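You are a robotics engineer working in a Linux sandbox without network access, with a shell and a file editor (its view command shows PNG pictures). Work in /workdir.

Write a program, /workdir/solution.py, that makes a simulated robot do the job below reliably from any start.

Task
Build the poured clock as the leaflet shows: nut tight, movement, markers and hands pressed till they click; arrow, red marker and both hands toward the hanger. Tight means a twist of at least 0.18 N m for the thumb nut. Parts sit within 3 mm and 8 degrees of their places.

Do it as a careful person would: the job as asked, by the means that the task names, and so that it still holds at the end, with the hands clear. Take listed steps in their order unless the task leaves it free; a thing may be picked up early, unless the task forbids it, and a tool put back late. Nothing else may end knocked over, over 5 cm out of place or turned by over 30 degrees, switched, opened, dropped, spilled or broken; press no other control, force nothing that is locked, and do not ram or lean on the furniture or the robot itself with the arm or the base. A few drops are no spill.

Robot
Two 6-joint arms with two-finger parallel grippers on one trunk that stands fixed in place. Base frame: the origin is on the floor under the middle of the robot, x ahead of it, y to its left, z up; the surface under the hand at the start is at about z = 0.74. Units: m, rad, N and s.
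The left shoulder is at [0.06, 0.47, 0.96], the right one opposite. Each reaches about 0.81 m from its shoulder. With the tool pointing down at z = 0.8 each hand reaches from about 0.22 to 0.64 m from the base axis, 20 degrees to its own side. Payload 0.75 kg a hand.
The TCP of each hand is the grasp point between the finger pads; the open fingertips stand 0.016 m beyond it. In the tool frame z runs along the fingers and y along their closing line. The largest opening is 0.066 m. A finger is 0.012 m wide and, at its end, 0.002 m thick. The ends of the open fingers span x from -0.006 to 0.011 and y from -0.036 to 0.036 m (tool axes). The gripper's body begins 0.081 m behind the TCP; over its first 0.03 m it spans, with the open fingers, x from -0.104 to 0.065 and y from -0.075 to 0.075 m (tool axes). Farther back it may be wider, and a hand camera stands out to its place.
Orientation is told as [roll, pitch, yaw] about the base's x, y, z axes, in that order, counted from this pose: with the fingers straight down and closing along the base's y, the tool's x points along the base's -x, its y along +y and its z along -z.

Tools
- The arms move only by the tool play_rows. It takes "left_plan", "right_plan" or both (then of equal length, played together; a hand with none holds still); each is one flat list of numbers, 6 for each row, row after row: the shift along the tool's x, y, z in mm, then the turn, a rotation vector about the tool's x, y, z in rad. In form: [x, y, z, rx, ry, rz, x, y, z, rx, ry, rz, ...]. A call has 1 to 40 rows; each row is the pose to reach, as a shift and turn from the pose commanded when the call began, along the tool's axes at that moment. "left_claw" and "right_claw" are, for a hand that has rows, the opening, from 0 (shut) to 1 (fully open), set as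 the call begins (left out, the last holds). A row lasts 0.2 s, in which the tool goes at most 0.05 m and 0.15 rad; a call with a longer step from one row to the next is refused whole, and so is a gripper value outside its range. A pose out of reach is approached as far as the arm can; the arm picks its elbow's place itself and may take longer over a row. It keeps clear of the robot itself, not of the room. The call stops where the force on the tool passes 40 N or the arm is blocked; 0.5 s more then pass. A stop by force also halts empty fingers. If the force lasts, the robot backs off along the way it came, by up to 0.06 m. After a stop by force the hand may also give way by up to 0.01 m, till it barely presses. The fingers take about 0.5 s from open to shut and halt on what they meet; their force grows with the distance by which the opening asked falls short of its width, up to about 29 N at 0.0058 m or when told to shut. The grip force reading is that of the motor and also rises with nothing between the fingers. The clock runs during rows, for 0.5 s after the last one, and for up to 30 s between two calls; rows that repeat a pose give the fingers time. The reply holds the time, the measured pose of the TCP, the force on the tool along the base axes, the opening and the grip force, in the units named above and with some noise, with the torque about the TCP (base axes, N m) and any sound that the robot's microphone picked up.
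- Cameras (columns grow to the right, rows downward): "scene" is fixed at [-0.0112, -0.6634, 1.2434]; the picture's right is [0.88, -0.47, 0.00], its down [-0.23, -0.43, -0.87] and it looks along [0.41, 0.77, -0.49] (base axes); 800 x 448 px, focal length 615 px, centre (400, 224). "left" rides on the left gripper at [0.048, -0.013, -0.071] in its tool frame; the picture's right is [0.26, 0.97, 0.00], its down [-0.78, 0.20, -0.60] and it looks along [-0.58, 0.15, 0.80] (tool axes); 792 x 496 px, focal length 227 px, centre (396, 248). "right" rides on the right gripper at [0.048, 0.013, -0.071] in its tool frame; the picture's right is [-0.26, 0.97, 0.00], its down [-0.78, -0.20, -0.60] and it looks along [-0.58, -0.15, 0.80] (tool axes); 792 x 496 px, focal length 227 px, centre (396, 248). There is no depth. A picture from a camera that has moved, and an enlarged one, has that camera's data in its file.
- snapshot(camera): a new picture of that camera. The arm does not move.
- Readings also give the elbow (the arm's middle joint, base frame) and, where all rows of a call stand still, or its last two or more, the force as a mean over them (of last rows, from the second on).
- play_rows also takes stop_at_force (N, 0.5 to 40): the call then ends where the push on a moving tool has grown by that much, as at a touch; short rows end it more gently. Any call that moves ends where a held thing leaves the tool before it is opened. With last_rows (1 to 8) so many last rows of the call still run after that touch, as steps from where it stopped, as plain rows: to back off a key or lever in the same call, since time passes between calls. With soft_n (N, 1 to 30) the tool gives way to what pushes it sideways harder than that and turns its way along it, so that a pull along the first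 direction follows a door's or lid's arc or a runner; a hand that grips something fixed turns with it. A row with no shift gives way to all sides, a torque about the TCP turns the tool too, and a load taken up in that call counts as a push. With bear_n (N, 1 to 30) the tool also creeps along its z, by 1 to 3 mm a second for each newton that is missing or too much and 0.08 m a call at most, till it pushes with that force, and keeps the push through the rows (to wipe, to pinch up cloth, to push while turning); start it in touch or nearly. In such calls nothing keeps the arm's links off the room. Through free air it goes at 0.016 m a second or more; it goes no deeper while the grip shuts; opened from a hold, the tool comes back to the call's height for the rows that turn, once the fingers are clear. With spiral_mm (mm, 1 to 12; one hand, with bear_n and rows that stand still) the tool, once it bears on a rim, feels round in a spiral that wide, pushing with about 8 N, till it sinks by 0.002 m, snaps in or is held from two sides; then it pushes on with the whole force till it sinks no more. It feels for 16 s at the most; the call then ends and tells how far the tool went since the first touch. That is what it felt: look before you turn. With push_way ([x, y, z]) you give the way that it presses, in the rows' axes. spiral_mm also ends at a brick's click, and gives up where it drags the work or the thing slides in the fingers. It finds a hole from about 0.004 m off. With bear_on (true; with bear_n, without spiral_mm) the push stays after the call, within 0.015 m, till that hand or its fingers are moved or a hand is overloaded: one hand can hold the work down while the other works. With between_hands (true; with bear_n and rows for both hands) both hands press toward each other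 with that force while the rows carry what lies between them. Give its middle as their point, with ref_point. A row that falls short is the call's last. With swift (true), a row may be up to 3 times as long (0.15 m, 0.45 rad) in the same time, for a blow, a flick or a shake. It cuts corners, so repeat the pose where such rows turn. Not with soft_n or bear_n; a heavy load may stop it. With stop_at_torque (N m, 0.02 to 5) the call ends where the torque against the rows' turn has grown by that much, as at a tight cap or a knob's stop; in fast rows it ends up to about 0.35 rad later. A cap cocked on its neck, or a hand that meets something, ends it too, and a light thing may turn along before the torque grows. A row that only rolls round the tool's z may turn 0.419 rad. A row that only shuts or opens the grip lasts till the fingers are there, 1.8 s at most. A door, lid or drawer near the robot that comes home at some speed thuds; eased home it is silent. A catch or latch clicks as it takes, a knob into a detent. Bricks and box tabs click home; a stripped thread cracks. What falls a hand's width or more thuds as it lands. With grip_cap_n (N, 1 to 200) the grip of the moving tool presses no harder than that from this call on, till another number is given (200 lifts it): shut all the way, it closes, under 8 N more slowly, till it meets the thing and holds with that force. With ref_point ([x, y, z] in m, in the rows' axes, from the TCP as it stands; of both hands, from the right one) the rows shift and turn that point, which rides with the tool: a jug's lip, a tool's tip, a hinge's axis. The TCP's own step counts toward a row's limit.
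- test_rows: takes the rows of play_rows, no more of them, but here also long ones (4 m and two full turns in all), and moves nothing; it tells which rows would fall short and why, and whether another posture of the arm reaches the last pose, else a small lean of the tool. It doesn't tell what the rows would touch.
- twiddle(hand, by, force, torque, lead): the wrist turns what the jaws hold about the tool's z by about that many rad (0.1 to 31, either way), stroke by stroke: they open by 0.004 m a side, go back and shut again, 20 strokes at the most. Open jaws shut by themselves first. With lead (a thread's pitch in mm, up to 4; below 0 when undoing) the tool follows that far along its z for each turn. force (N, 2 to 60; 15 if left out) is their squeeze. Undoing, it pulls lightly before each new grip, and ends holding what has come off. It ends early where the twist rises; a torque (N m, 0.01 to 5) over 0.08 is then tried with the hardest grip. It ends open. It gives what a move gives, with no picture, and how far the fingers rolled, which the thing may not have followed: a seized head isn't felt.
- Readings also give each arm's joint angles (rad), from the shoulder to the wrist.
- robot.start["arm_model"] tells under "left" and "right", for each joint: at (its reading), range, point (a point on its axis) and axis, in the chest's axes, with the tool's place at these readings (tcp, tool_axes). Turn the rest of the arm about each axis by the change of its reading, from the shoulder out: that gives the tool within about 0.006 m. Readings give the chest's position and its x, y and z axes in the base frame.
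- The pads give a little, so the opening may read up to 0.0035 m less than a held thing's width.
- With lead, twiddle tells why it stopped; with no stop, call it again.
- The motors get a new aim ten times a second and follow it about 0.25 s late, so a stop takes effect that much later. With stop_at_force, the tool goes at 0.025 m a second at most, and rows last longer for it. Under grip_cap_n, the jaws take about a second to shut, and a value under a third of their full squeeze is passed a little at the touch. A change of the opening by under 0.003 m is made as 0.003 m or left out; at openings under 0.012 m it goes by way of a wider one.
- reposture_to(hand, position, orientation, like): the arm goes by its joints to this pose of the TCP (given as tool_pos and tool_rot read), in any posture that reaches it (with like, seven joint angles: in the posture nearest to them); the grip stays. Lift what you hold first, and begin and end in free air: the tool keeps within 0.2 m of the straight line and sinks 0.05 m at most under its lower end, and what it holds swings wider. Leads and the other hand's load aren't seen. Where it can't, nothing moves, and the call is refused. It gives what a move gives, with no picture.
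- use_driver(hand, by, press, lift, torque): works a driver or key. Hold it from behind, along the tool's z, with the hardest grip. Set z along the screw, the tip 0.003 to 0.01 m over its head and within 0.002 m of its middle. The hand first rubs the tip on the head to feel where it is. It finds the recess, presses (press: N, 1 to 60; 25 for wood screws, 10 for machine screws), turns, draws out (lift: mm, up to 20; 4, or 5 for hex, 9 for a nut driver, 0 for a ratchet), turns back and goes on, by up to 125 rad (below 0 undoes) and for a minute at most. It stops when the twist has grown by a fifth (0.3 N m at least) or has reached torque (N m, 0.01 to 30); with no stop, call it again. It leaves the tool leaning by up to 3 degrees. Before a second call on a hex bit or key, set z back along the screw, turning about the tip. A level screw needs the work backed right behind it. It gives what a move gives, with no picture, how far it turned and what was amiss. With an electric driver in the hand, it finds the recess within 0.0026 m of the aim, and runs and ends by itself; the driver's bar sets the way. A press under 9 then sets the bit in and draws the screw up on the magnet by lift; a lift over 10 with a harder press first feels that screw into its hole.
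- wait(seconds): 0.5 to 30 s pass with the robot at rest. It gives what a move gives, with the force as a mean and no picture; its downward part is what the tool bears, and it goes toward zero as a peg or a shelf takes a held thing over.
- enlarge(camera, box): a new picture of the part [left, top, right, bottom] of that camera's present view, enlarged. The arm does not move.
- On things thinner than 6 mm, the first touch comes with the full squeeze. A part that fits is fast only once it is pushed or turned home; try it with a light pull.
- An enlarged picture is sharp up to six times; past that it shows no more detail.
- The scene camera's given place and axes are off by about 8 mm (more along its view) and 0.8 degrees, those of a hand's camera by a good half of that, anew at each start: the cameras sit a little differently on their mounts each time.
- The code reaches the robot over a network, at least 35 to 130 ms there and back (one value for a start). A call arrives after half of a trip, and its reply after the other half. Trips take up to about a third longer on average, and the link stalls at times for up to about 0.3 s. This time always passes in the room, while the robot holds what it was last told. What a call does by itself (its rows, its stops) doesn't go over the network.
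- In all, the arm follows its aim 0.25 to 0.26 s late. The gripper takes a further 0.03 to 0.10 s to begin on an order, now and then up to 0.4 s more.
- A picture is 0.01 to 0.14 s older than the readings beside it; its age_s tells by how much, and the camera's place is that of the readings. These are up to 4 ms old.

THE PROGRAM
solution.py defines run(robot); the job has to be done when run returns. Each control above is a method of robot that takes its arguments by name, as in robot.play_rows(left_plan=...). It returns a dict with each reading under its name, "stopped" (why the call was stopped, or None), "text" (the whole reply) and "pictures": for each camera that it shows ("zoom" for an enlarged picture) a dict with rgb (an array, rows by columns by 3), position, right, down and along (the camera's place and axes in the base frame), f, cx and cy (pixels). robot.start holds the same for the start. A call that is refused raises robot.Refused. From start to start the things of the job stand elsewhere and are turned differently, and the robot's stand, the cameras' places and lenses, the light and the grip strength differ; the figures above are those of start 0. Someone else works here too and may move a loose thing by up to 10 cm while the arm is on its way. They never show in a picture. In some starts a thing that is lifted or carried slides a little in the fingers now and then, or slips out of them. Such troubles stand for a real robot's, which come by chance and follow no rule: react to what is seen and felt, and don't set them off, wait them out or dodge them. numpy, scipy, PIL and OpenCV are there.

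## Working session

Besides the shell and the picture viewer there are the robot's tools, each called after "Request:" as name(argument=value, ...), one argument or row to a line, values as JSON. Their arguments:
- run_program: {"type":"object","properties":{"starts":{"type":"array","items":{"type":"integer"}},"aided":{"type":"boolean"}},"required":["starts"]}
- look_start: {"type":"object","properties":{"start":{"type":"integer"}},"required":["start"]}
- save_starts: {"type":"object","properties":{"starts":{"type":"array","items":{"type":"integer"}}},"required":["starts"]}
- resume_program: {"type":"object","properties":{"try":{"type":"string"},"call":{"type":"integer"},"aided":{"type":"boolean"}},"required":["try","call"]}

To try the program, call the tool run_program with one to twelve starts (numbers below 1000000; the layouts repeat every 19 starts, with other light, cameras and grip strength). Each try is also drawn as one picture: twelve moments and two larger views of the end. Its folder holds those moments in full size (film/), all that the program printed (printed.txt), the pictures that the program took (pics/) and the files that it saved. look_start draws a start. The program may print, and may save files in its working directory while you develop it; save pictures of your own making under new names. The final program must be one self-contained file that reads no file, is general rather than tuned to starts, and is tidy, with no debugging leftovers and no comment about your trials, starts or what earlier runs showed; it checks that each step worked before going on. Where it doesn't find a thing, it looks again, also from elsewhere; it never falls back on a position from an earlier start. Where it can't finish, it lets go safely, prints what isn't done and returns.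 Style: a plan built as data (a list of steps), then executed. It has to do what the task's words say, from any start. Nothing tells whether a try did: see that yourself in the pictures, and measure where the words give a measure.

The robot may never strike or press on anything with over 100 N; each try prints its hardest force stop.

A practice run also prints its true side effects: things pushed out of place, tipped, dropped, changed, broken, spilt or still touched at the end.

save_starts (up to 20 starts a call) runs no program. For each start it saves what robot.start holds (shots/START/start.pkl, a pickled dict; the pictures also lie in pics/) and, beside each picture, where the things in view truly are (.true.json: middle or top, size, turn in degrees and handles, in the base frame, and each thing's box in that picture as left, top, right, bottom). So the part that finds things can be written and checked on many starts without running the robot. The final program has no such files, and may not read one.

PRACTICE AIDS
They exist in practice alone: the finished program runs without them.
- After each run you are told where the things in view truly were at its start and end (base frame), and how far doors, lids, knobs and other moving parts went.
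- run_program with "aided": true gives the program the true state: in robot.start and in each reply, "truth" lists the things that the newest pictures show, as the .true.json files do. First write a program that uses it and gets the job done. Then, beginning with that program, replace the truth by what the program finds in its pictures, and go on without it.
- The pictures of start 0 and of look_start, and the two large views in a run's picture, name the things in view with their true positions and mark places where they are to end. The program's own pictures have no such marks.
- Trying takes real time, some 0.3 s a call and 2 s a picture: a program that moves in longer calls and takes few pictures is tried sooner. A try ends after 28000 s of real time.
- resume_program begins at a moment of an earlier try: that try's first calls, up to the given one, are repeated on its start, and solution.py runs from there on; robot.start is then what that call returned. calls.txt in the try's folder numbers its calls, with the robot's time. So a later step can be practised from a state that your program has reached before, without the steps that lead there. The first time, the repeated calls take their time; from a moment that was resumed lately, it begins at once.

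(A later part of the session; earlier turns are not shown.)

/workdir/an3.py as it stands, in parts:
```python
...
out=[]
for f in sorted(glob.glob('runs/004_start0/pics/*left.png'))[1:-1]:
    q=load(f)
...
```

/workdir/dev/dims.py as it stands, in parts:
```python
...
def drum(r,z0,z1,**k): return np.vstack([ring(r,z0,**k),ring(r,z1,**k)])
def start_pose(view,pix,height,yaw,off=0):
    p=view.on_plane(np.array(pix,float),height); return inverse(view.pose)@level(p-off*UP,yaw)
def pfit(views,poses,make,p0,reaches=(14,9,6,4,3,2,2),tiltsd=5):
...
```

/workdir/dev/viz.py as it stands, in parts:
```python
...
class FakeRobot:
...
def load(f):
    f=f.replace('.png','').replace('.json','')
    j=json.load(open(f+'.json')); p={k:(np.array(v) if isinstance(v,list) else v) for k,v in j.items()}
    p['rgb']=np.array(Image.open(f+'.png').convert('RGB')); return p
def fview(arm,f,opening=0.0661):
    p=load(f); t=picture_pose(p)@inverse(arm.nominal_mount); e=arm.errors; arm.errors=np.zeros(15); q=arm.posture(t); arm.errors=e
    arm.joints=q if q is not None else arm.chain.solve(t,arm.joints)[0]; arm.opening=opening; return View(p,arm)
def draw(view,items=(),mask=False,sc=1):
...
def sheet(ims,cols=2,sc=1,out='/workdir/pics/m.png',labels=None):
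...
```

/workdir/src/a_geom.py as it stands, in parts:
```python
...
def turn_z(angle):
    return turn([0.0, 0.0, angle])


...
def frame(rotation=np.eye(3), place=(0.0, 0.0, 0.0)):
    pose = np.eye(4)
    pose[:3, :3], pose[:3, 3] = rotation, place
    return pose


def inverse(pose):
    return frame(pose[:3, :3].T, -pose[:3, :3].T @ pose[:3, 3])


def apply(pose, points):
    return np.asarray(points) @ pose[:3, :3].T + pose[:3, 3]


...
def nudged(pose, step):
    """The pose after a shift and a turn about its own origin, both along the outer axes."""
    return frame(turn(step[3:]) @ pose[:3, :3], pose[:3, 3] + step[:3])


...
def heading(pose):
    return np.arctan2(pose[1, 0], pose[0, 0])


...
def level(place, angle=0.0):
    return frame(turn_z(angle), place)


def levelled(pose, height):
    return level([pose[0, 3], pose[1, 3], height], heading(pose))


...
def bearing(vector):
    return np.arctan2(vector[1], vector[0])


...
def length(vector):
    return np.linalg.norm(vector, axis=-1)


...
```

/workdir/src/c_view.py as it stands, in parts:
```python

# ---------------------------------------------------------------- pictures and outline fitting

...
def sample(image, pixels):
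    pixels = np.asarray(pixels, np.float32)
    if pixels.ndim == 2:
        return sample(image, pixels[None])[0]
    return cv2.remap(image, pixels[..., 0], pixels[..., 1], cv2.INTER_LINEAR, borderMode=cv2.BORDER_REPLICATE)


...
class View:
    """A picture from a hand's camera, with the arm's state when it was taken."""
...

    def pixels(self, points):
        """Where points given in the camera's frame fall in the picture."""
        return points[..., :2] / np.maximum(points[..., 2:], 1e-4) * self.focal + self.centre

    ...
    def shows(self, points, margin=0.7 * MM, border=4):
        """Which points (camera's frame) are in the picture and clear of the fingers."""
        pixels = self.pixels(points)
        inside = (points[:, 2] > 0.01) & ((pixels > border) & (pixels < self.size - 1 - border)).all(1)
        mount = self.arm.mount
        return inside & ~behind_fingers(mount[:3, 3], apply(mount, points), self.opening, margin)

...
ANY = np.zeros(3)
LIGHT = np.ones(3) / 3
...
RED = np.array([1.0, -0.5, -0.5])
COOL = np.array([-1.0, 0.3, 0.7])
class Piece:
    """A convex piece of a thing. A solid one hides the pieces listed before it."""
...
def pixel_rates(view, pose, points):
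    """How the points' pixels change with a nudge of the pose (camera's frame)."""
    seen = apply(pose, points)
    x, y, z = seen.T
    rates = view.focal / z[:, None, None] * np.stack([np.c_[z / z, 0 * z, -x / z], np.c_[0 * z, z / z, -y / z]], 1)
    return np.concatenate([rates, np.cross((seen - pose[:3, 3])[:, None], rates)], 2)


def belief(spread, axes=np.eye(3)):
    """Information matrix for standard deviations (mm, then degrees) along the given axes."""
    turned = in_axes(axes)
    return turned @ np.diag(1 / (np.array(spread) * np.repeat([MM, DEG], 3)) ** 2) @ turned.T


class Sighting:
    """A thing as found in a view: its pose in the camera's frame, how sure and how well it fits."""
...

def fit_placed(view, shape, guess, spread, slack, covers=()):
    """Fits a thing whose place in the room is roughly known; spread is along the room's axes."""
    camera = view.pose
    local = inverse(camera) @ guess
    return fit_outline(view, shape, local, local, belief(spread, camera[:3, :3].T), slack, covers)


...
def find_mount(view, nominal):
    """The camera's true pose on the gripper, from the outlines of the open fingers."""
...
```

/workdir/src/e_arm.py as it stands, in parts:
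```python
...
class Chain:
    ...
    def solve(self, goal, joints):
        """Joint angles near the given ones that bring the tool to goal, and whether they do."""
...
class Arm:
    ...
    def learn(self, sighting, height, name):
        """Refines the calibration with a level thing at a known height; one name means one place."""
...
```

View /workdir/pics/m2.png

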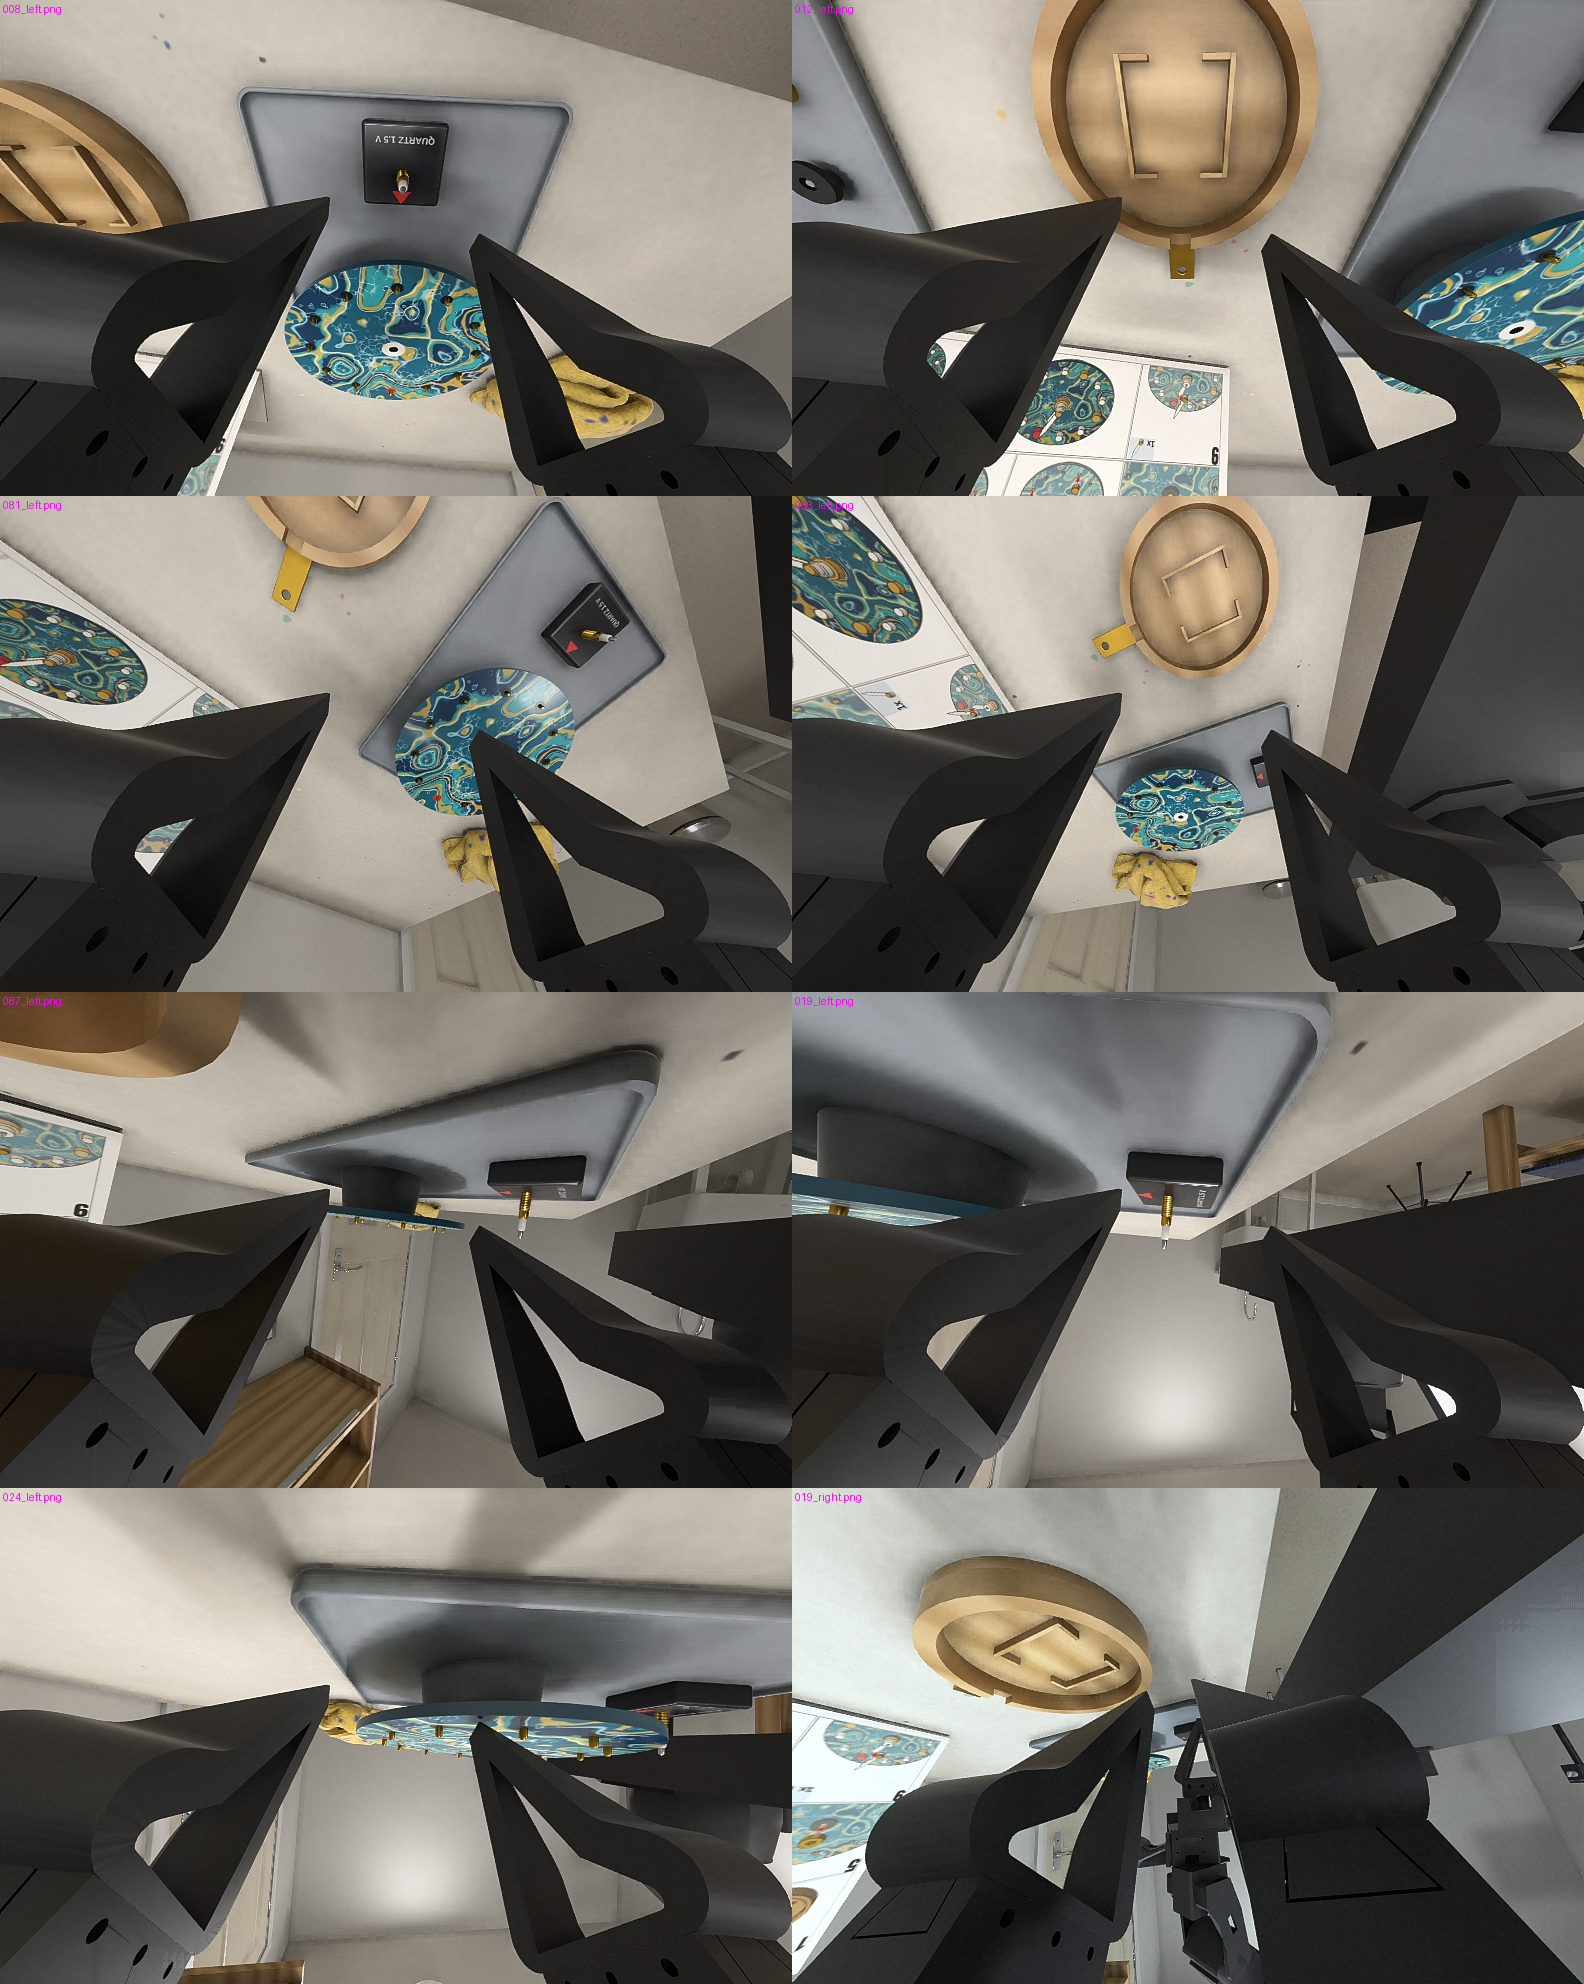

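```bash
cd /workdir && cat > src/d1_dial.py <<'E'

# ---------------------------------------------------------------- searching a plane

class Plan:
    """A view redrawn as seen from straight above, on a square patch of a level plane."""

    def __init__(self, view, centre, half, step):
        ticks = np.arange(-half, half + step / 2, step)
        self.step = step
        self.points = centre + np.stack([*np.meshgrid(ticks, ticks), np.zeros((len(ticks),) * 2)], -1)
        seen = apply(inverse(view.pose), self.points)
        self.valid = view.shows(seen.reshape(-1, 3), margin=1.5 * MM).reshape(seen.shape[:2])
        self.colours = np.log(sample(view.softened(step / length(seen[len(ticks) // 2, len(ticks) // 2])), view.pixels(seen)) + 12)

    def mean(self, values, inner, outer):
        """Mean of the values over a ring round each point, and the share of that ring that is seen."""
        size = int(outer / self.step) + 1
        radii = np.hypot(*np.mgrid[-size:size + 1, -size:size + 1]) * self.step
        kernel = ((radii >= inner) & (radii <= outer)).astype(np.float32)
        total, share = (cv2.filter2D(layer.astype(np.float32), -1, kernel / kernel.sum(), borderType=cv2.BORDER_CONSTANT)
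                        for layer in (values * self.valid, self.valid))
        return total / np.maximum(share, 1e-3), share

    def discs(self, values, radius, least, seen_share=0.5, around=1.35):
        """Centres of discs in which the values exceed those around, the clearest first."""
        inside, share = self.mean(values, 0, 0.9 * radius)
        outside, rim_share = self.mean(values, 1.05 * radius, around * radius)
        score = np.where((share > seen_share) & (rim_share > 0.6 * seen_share), (inside - outside) * np.minimum(1, 0.7 + share / 2), 0)
        width = 2 * int(radius / self.step) + 1
        peaks = (score > least) & (score >= cv2.dilate(score, np.ones((width, width), np.uint8)))
        return self.points[peaks][np.argsort(-score[peaks])]


def colours_at(view, pose, points):
    """Logarithmic colours at points (mm) of a thing whose pose in the camera's frame is given, and which are seen."""
    seen = apply(pose, np.asarray(points) * MM)
    return np.log(sample(view.image, view.pixels(seen)) + 12), view.shows(seen)


def best_heading(view, pose, spots, tone, count=180):
    """Turns a thing about its axis to where its spots show the tone most; also tells how clearly."""
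    angles = np.arange(count) * 2 * np.pi / count
    colours, shown = colours_at(view, pose, np.vstack([spots @ turn_z(a).T for a in angles]))
    values, shown = (colours @ tone).reshape(count, -1), shown.reshape(count, -1)
    if not shown.any():
        return pose, 0.0
    scores = np.where(shown, values - np.median(values[shown]), 0).mean(1)
    scores = (scores + np.roll(scores, 1) + np.roll(scores, -1)) / 3
    return pose @ frame(turn_z(angles[scores.argmax()])), scores.max()


def ring(radius, height, count=36, at=(0.0, 0.0)):
    angles = np.arange(count) * 2 * np.pi / count
    return np.c_[at[0] + radius * np.cos(angles), at[1] + radius * np.sin(angles), np.full(count, float(height))]


def drum(radius, low, high, count=36, at=(0.0, 0.0)):
    return np.vstack([ring(radius, low, count, at), ring(radius, high, count, at)])


def block(xs, ys, zs):
    return np.array([[x, y, z] for x in xs for y in ys for z in zs], float)


def facing(points, eye):
    return points[:, :2] @ eye[:2] > (points[:, :2] ** 2).sum(1)


# ---------------------------------------------------------------- the dial
# Every thing's frame has z up and x toward the hanger, the arrow, the twelve or the hand's tip.

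DIAL_RADIUS = 100 * MM
PIN_CIRCLE = 78 * MM
PIN_HEIGHT = 6.5 * MM
PINS = [PIN_CIRCLE * way(-hour * 30 * DEG) for hour in range(12)]
DIAL_ROUND = [Piece(drum(100, -6, 0, 120), COOL, False, 160), Piece(ring(11, 0), LIGHT, False, 30)]
DIAL = DIAL_ROUND + [piece for pin in np.array(PINS) / MM for piece in (
    Piece(ring(5, 0, 24, pin), ANY, False, 20),
    Piece(np.vstack([drum(2, 0, 5, 12, pin), ring(1.1, 6.5, 12, pin)]), ANY, True, 8))]


def dial_places(view, centre, half):
    plan = Plan(view, centre, half, 3 * MM)
    teal = (plan.colours @ COOL > 0.38).astype(np.uint8)
    return plan.discs(cv2.morphologyEx(teal, cv2.MORPH_CLOSE, np.ones((3, 3), np.uint8)), DIAL_RADIUS, 0.4, 0.3)


def fit_dial(view, place):
    """The bare dial by its outline, its pins and its red disc, or None."""
    seen = fit_placed(view, DIAL_ROUND[:1], level(place), [20, 20, 15, 3, 3, 1], 22 * MM)
    seen = fit_placed(view, DIAL_ROUND, seen.pose, [5, 5, 5, 4, 4, 1], 4 * MM)
    local, redness = best_heading(view, seen.local, ring(3.6, 0, 12, PINS[0] / MM), RED, 360)
    seen = fit_placed(view, DIAL, view.pose @ local, [3, 3, 3, 2, 2, 2], 1.5 * MM)
    return seen if redness > 0.5 and seen.quality > 0.6 and seen.count > 230 else None


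class Pattern:
    """The dial's poured pattern, taken from one picture; it gives the dial's exact pose in others."""

    STEP = 0.5 * MM
    SIZE = 440
    PATCH = 10

    def __init__(self, sighting):
        self.grid = self.points(np.stack(np.meshgrid(*[np.arange(self.SIZE)] * 2), -1))
        self.sift = cv2.SIFT_create(1500)
        shade = self.flatten(sighting.view, sighting.local)
        self.keys, self.looks = self.features(shade)
        self.detail = self.details(shade)
        spots = np.mgrid[20:self.SIZE - 20:11, 20:self.SIZE - 20:11].reshape(2, -1).T
        points = self.points(spots)
        keep = (length(points) < DIAL_RADIUS - 6 * MM) & (length(points[:, None] - PINS).min(1) > 9 * MM)
        keep &= sighting.view.shows(apply(sighting.local, points), margin=3 * MM)
        self.spots = np.array([s for s in spots[keep] if self.patch(self.detail, s, self.PATCH).std() > 3])

    def points(self, spots):
        flat = (np.asarray(spots, float) - (self.SIZE - 1) / 2) * self.STEP
        return np.concatenate([flat, np.zeros_like(flat[..., :1])], -1)

    def flatten(self, view, pose):
        image = view.softened(self.STEP / max(pose[2, 3], 0.1)) @ np.float32([0.6, 0.4, 0])
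        return sample(image, view.pixels(apply(pose, self.grid)))

    def features(self, shade):
        keys, looks = self.sift.detectAndCompute(shade.astype(np.uint8), (length(self.grid) < DIAL_RADIUS - 3 * MM).astype(np.uint8))
        return np.array([key.pt for key in keys]), looks

    @staticmethod
    def details(shade):
        return cv2.GaussianBlur(shade, (0, 0), 1.0) - cv2.GaussianBlur(shade, (0, 0), 5)

    @staticmethod
    def patch(image, spot, half):
        return image[spot[1] - half:spot[1] + half + 1, spot[0] - half:spot[0] + half + 1]

    def rough_pose(self, view, pose, prior):
        keys, looks = self.features(self.flatten(view, pose))
        pairs = cv2.BFMatcher().knnMatch(self.looks, looks, k=2) if len(keys) > 5 else []
        pairs = [best for best, second in pairs if best.distance < 0.8 * second.distance]
        if len(pairs) < 6:
            return pose
        own, other = self.keys[[m.queryIdx for m in pairs]], keys[[m.trainIdx for m in pairs]]
        motion, agree = cv2.estimateAffinePartial2D(own, other, ransacReprojThreshold=5.0)
        if motion is None or agree.sum() < 6 or abs(np.log(length(motion[:, 0]))) > 0.3:
            return pose
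        middle = self.points(motion @ [(self.SIZE - 1) / 2, (self.SIZE - 1) / 2, 1])
        moved, agree = pose @ level(middle, bearing(motion[:, 0])), agree.ravel() > 0
        pixels = view.pixels(apply(pose, self.points(other[agree])))
        return fit_points(view, self.points(own[agree]), pixels, moved, prior, 2.0)[0]

    def matches(self, view, pose, reach):
        detail, own, other = self.details(self.flatten(view, pose)), [], []
        for spot in self.spots[view.shows(apply(pose, self.points(self.spots)), margin=2.5 * MM, border=8)]:
            fit = cv2.matchTemplate(self.patch(detail, spot, self.PATCH + reach), self.patch(self.detail, spot, self.PATCH), cv2.TM_CCOEFF_NORMED)
            _, best, _, (x, y) = cv2.minMaxLoc(fit)
            if best > 0.8 and 0 < min(x, y) and max(x, y) < 2 * reach:
                near = fit[y - 1:y + 2, x - 1:x + 2]
                mixed = (near[0, 0] + near[2, 2] - near[0, 2] - near[2, 0]) / 4
                bend = np.array([[near[1] @ [1, -2, 1], mixed], [mixed, near[:, 1] @ [1, -2, 1]]])
                if np.linalg.eigvalsh(bend).max() < -0.025:
                    own.append(spot)
                    other.append(spot + [x - reach, y - reach] - np.linalg.solve(bend, [near[1, 2] - near[1, 0], near[2, 1] - near[0, 1]]) / 2)
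        return np.reshape(own, (-1, 2)), np.reshape(other, (-1, 2))

    def find(self, view, guess, spread=(20, 20, 8, 3, 3, 20)):
        """The dial near a guessed pose in the room, or None."""
        camera = view.pose
        prior = belief(spread, camera[:3, :3].T)
        pose = self.rough_pose(view, inverse(camera) @ guess, prior)
        for reach in (8, 3):
            own, other = self.matches(view, pose, reach)
            if len(own) < 8:
                return None
            pixels = view.pixels(apply(pose, self.points(other)))
            blur = max(0.3, 0.08 * MM * view.focal / np.median(apply(pose, self.points(own))[:, 2]))
            pose, information, good = fit_points(view, self.points(own), pixels, pose, prior, blur)
        return Sighting(view, pose, information, good.mean(), int(good.sum())) if good.sum() >= 8 and good.mean() > 0.5 else None
E
python3 - <<'E'
import re
s=open('/workdir/src/c_view.py').read()
s=s.replace('''    def pixels(self, points):
        """Where points given''','''    def softened(self, angle):
        """The picture blurred for sampling at steps of the given angle."""
        blur = 0.4 * angle * self.focal
        return cv2.GaussianBlur(self.image, (0, 0), np.sqrt(blur ** 2 - 0.49)) if blur > 0.9 else self.image

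    def pixels(self, points):
        """Where points given''')
s=s.replace('''def fit_placed(''','''def fit_points(view, points, pixels, start, prior, blur):
    """The pose that puts the points on the pixels, its information matrix and which points agree."""
    pose = start
    for spread in blur * np.array([20, 10, 5, 2.5, 1.5, 1, 1]):
        miss = pixels - view.pixels(apply(pose, points))
        rates = pixel_rates(view, pose, points).reshape(-1, 6)
        weight = np.repeat(1 / (1 + (length(miss) / (2 * spread)) ** 2) ** 2 / blur ** 2, 2)
        data = rates.T @ (rates * weight[:, None])
        pose = nudged(pose, np.linalg.solve(data + prior, rates.T @ (weight * miss.ravel()) + prior @ gap(pose, start)))
    return pose, data, length(miss) < 3 * blur


def fit_placed(''')
open('/workdir/src/c_view.py','w').write(s)
E
cat > /tmp/d2.py <<'E'
exec(open('/workdir/dev/dims.py').read())
import time
R=FakeRobot(0); A=Arm(R,'left',None); A.mount=find_mount(View(R.start['pictures']['left'],A),A.nominal_mount)[0]
v=View(R.start['pictures']['left'],A); t=time.time(); print(dial_places(v,np.array([.45,.35,.795]),.3),time.time()-t)
V=lambda f:fview(A,'runs/'+f)
v=V('004_start0/pics/003_zoom'); pl=dial_places(v,np.array([.45,.35,.795]),.3); print(pl)
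s=fit_placed(v,DIAL_ROUND[:1],level(pl[0]),[20,20,15,3,3,1],22*MM); print(s.quality,s.count,s.pose[:3,3])
t=time.time(); s=fit_dial(v,pl[0]); print(s and (s.quality,s.count,s.pose[:3,3],heading(s.pose)/DEG),time.time()-t)
ims=[draw(v,[(DIAL,s.local)],sc=2)]
sheet(ims,1)
t=time.time();P=Pattern(s); print(len(P.spots),time.time()-t)
A.learn(s,.795,'dial'); g=levelled(s.pose,.795); S=[s]
for f in sorted(glob.glob('runs/004_start0/pics/*left.png'))[1:]:
    v=fview(A,f); t=time.time(); s=P.find(v,g); t=time.time()-t
    if s is None: print(f,'none'); continue
    d=gap(levelled(S[0].pose,.795),s.pose); t2=time.time(); A.learn(s,.795,'dial'); S.append(s)
    print(f[-12:],s.count,round(s.quality,2),np.round(d[:3]/MM,1),np.round(d[3:]/DEG,2),round(t,2),round(time.time()-t2,2))
print(A.errors); print(S[0].pose)
for s in S: d=gap(levelled(S[0].pose,.795),s.pose); print(np.round(d[:3]/MM,1),np.round(d[3:]/DEG,2),end=' | ')
pickle.dump(A.errors,open('pics/errL0.pkl','wb'))
E
python3 /tmp/d2.py
```

```text
[[0.429 0.383 0.795]] 0.03712916374206543
[[0.459 0.386 0.795]]
0.6947368421052632 66 [0.4531 0.3824 0.7934]
(np.float64(0.7560321715817694), 282, array([0.453 , 0.3825, 0.7936]), np.float64(13.399391839836255)) 0.10261058807373047
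715 0.07763791084289551
002_left.png 498 1.0 [ 0.1 -0.3 -0.1] [-0.07 -0.02 -0.05] 0.34 0.0
006_left.png 486 0.99 [-0.5 -0.4  0.2] [-0.02  0.02  0.02] 0.34 0.01
010_left.png 462 1.0 [ 0.2 -0.5  0.2] [ 0.05 -0.    0.  ] 0.34 0.01
013_left.png 467 1.0 [-0.2 -0.3  0.4] [0.11 0.02 0.  ] 0.34 0.01
016_left.png 463 1.0 [ 0.  -0.5  0. ] [-0.04  0.01 -0.01] 0.34 0.01
020_left.png 482 0.99 [-0.1 -0.2  0.1] [ 0.03 -0.01  0.01] 0.34 0.01
023_left.png 461 1.0 [-0.5 -0.6 -0.5] [-0.03  0.04  0.  ] 0.35 0.01
026_left.png 457 0.99 [-0.  -0.2  0.1] [ 0.01 -0.02  0.  ] 0.34 0.02
030_left.png 454 0.99 [-0.1 -0.4 -0.3] [-0.05  0.02  0.01] 0.33 0.02
033_left.png 460 1.0 [ 0.1 -0.  -0. ] [ 0.01 -0.01  0.01] 0.33 0.02
036_left.png 460 1.0 [-0.1 -0.2 -0.1] [-0.   -0.03  0.01] 0.33 0.02
040_left.png 457 0.99 [-0.2 -0.4  0.2] [-0.02 -0.02 -0.01] 0.33 0.02
043_left.png 460 1.0 [-0.3 -0.4  0.1] [-0.01  0.02  0.02] 0.33 0.02
049_left.png 423 1.0 [-0.4  0.6  0.2] [ 0.04 -0.1   0.05] 0.3 0.03
051_left.png 432 1.0 [-0.3 -0.3  0.6] [ 0.03  0.05 -0.02] 0.33 0.03
054_left.png 430 1.0 [0.3 0.2 0.1] [ 0.02 -0.18  0.06] 0.32 0.03
056_left.png 395 0.99 [ 0.5  0.2 -0.1] [0.05 0.   0.11] 0.31 0.03
058_left.png 405 0.99 [-0.2  0.2 -0.2] [ 0.05 -0.06  0.05] 0.32 0.03
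062_left.png 438 1.0 [-0.3 -0.1 -0.1] [-0.05 -0.02 -0.04] 0.32 0.03
065_left.png 434 1.0 [-0.3 -0.   0.1] [-0.05 -0.02 -0.03] 0.32 0.03
067_left.png 438 1.0 [-0.1 -0.2 -0. ] [-0.   -0.05 -0.03] 0.33 0.04
070_left.png 363 1.0 [-0.8  0.7 -0.1] [0.02 0.13 0.18] 0.28 0.04
072_left.png 384 1.0 [ 0.8 -0.7  0.4] [-0.07 -0.18  0.06] 0.31 0.04
074_left.png 380 1.0 [-0.2 -0.2  0.2] [0.05 0.03 0.01] 0.29 0.04
077_left.png 411 1.0 [-0.2  0.7  0.1] [ 0.05 -0.13  0.02] 0.32 0.04
079_left.png 317 1.0 [-0.3  0.5 -0.1] [ 0.04 -0.02  0.01] 0.3 0.04
081_left.png 195 1.0 [-0.8  0.3 -0.5] [ 0.04 -0.05  0.1 ] 0.21 0.04
083_left.png 80 1.0 [-0.4  0.6 -1.1] [ 0.17 -0.02 -0.02] 0.3 0.05
runs/004_start0/pics/087_left.png none
[ 0.0014 -0.003  -0.0029  0.0469  0.0449 -0.1055  0.      0.     -0.0027 -0.      0.0006 -0.0007 -0.0006  0.0011  0.0005]
[[ 0.9895 -0.1447 -0.0001  0.4392]
 [ 0.1447  0.9895 -0.0004  0.3735]
 [ 0.0001  0.0003  1.      0.7949]
 [ 0.      0.      0.      1.    ]]
[ 0.   0.  -0.1] [ 0.02 -0.01  0.  ] | [ 0.1 -0.3 -0.2] [-0.06 -0.   -0.05] | [-0.4 -0.1  0. ] [-0.    0.02  0.02] | [-0.2 -0.1  0.1] [0.03 0.01 0.  ] | [-0.3 -0.3  0.3] [0.04 0.04 0.  ] | [-0.1 -0.1  0. ] [ 0.02  0.01 -0.01] | [-0.2 -0.1  0.1] [ 0.03 -0.    0.01] | [-0.6 -0.2 -0.4] [0.01 0.04 0.  ] | [-0.1 -0.   0.1] [ 0.04 -0.01  0.  ] | [-0.1 -0.2 -0.3] [-0.02  0.03  0.01] | [ 0.1  0.1 -0.1] [0.02 0.   0.01] | [-0.1 -0.1 -0.1] [ 0.02 -0.02  0.01] | [-0.3 -0.2  0.2] [ 0.   -0.01 -0.01] | [-0.3 -0.2  0.1] [0.01 0.02 0.03] | [-0.3  0.2  0. ] [ 0.04 -0.08  0.05] | [-0.2 -0.2  0.4] [ 0.04  0.06 -0.03] | [-0.2 -0.1  0.2] [ 0.01 -0.09  0.06] | [ 0.1 -0.1  0.1] [ 0.05 -0.05  0.11] | [-0.1  0.1 -0.1] [ 0.12 -0.11  0.05] | [-0.3 -0.   0. ] [-0.    0.02 -0.05] | [-0.3  0.1  0.2] [ 0.05  0.02 -0.04] | [-0.1  0.   0. ] [ 0.11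 -0.05 -0.04] | [-0.7  0.1 -0.1] [-0.    0.09  0.09] | [ 0.7 -0.4  0.3] [-0.04 -0.17  0.08] | [-0.3 -0.4  0.1] [-0.04  0.03  0.05] | [-0.2  0.5  0.2] [ 0.15 -0.12  0.02] | [-0.3  0.1 -0. ] [ 0.04 -0.02  0.01] | [-0.5  0.3 -0.5] [ 0.04 -0.06  0.11] | [-0.3  0.6 -1.1] [ 0.17 -0.03 -0.02] | 
```

View /workdir/pics/m.png

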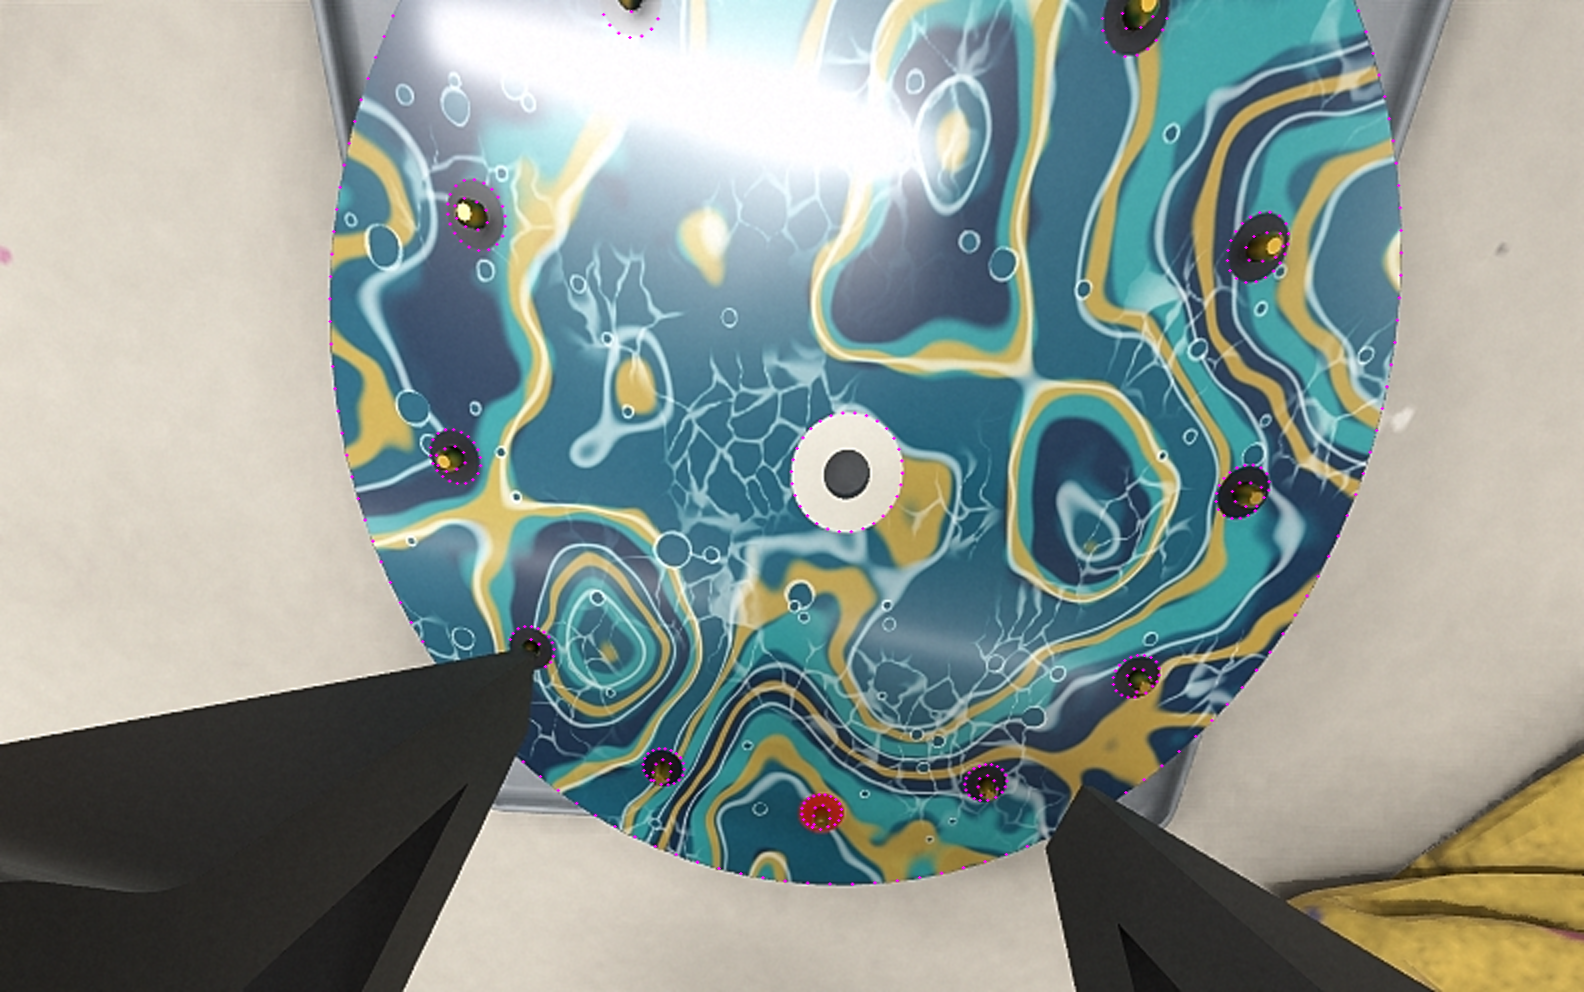

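```bash
cd /workdir && cat > /tmp/d3.py <<'E'
exec(open('/workdir/dev/dims.py').read())
R=FakeRobot(0); A=Arm(R,'left',None); A.mount=find_mount(View(R.start['pictures']['left'],A),A.nominal_mount)[0]; A.errors=pickle.load(open('pics/errL0.pkl','rb'))
V=lambda f:fview(A,'runs/'+f)
vs=[V('003_start0/pics/012_left'),V('009_start0/pics/028_left'),V('009_start0/pics/029_zoom'),V('004_start0/pics/083_left')]
G=level([.391-.008,.11-.007,.74],11.3*DEG)
def case(ri,fl,ci,co,ch,gap_,hw,hz,nw,nz):
    nf=lambda p,e:np.abs(np.arctan2(p[:,1],p[:,0]))>0.15
    return [Piece(block((70,122),(-hw,hw),(hz-.01,hz)),WARM,False,60,lambda p,e:p[:,0]>88)]+\
      [Piece(block((-co,co),(s*ci,s*co),(ch-.01,ch)),LIGHT,False,50,lambda p,e:np.abs(p[:,0])<25) for s in (1,-1)]+\
      [Piece(block((a*ci,a*co),(s*gap_,s*co),(ch-.01,ch)),LIGHT,False,24,lambda p,e:np.abs(p[:,1])<26) for s in (1,-1) for a in (1,-1)]+\
      [Piece(ring(ri,26,72),DARK,False,80,nf),Piece(ring(ri,fl,72),LIGHT,False,60,lambda p,e:~facing(p,e)&(p[:,:2]@e[:2]<0.6*ri*ri)),Piece(drum(75,0,26,72),WARM,False,100,nf)]
from functools import partial
Ts=[fit_placed(v,[Piece(drum(75,0,26,72),WARM,False,100),Piece(ring(63,26,72),DARK,False,80)],G,[5,5,1,.3,.3,1],4*MM).local for v in vs]
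print([(v.pose@T)[:3,3] for v,T in zip(vs,Ts)])
p,Ts=pfit(vs,Ts,case,[63,6,28.5,31.5,12,12,11,2,7,20],reaches=(5,4,3,2,2),tiltsd=0.1)
print([((v.pose@T)[:3,3],heading(v.pose@T)/DEG) for v,T in zip(vs,Ts)])
ims=[draw(v,[(case(*p),T)]) for v,T in zip(vs,Ts)]
vs=[V('003_start0/pics/009_zoom'),V('009_start0/pics/020_zoom')]
G=level([.291-.008,.356-.007,.744],8.3*DEG)
def rbox(h,r=2.5): 
    return np.array([[sx*(28-r)+r*d[0],sy*(28-r)+r*d[1],z+r*d[2]] for sx in (1,-1) for sy in (1,-1) for z in (r,h-r) for d in [np.array([np.cos(a)*np.cos(b),np.sin(a)*np.cos(b),np.sin(b)]) for a in np.arange(12)*np.pi/6 for b in (-1.57,-.8,0,.8,1.57)]])
def mov(h,a0,a1,aw,r1,z1,r2,z2,r3,z3,r4,z4):
    return [Piece(rbox(h),DARK,False,100),Piece([[a0,aw,h],[a0,-aw,h],[a1,0,h]],RED,False,36),Piece(drum(r1,h,z1),WARM,True,40),Piece(drum(r2,z1,z2),WARM,True,30),Piece(drum(r3,z2,z3),ANY,True,30),Piece(np.vstack([drum(r4,z3,z4-1.5),ring(r4/2,z4)]),ANY,True,30)]
Ts=[fit_placed(v,mov(16,15,26,7,4,32,3.5,38,2.7,47,1.7,53)[:2],G,[5,5,1,.3,.3,1],4*MM).local for v in vs]
p,Ts=pfit(vs,Ts,mov,[16,15,26,7,4,32,3.5,38,2.7,47,1.7,53],reaches=(12,8,5,4,3,2,2),tiltsd=0.1)
ims+=[draw(v,[(mov(*p),T)]) for v,T in zip(vs,Ts)]
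sheet(ims)
E
python3 /tmp/d3.py
```

```text
Traceback (most recent call last):
  File "/tmp/d3.py", line 13, in <module>
    Ts=[fit_placed(v,[Piece(drum(75,0,26,72),WARM,False,100),Piece(ring(63,26,72),DARK,False,80)],G,[5,5,1,.3,.3,1],4*MM).local for v in vs]
                            ~~~~^^^^^^^^^^^^
TypeError: drum() takes 3 positional arguments but 4 were given
```

View /workdir/pics/m.png

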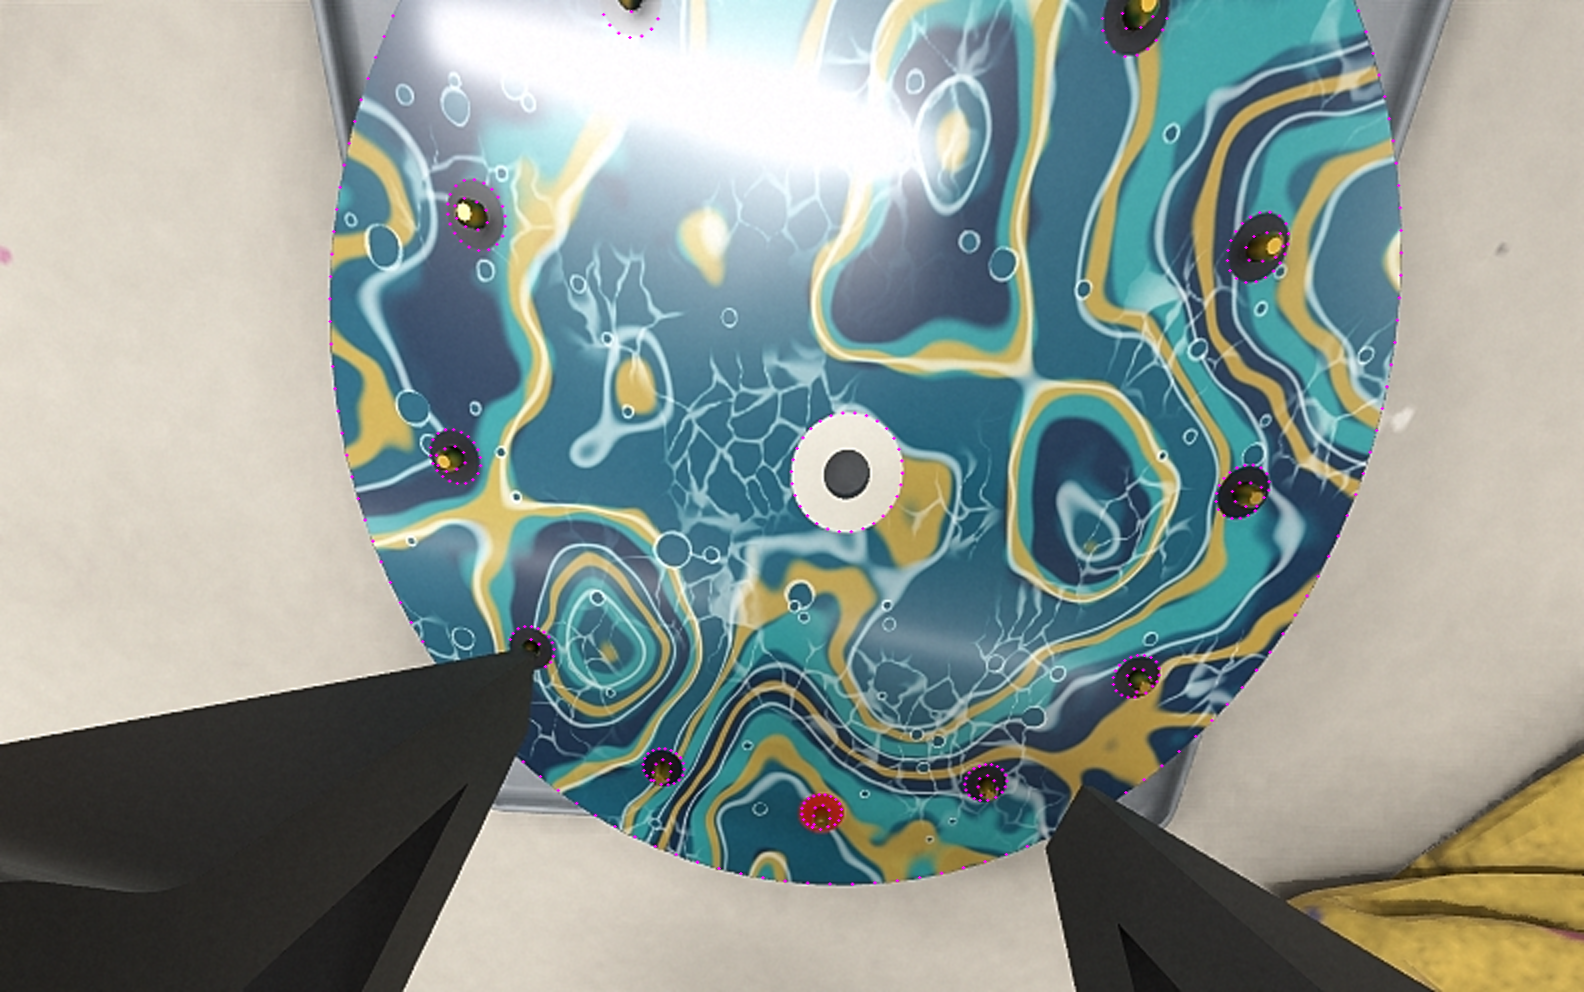

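```bash
cd /workdir && python3 - <<'E'
s=open('dev/dims.py').read()
a=s.index('def ring'); b=s.index('def start_pose')
open('dev/dims.py','w').write(s[:a]+s[b:])
E
python3 /tmp/d3.py
```

```text
[array([0.3822, 0.1027, 0.74  ]), array([0.3842, 0.1038, 0.7393]), array([0.3859, 0.1011, 0.7401]), array([0.3834, 0.1027, 0.7397])]
params [62.6165  9.7547 28.4352 31.0629 16.9285 12.      9.7225 12.9953  7.     20.    ] med 0.28843104077823156 tilts [np.float64(0.1), np.float64(0.0), np.float64(0.0), np.float64(0.0)] z [np.float64(0.7385), np.float64(0.7373), np.float64(0.7424), np.float64(0.7494)]
[(array([0.3826, 0.1041, 0.7385]), np.float64(10.952532985301078)), (array([0.3818, 0.1044, 0.7373]), np.float64(11.11644128027403)), (array([0.3819, 0.1004, 0.7424]), np.float64(11.286511844753871)), (array([0.3842, 0.1017, 0.7494]), np.float64(11.172801700259635))]
params [14.5822 16.7359 26.8478  7.11    4.3417 28.2119  4.1498 34.5499  2.4662 44.0385  2.4899 55.3246] med 0.24216198992997384 tilts [np.float64(2.6), np.float64(0.0)] z [np.float64(0.7451), np.float64(0.7465)]
```

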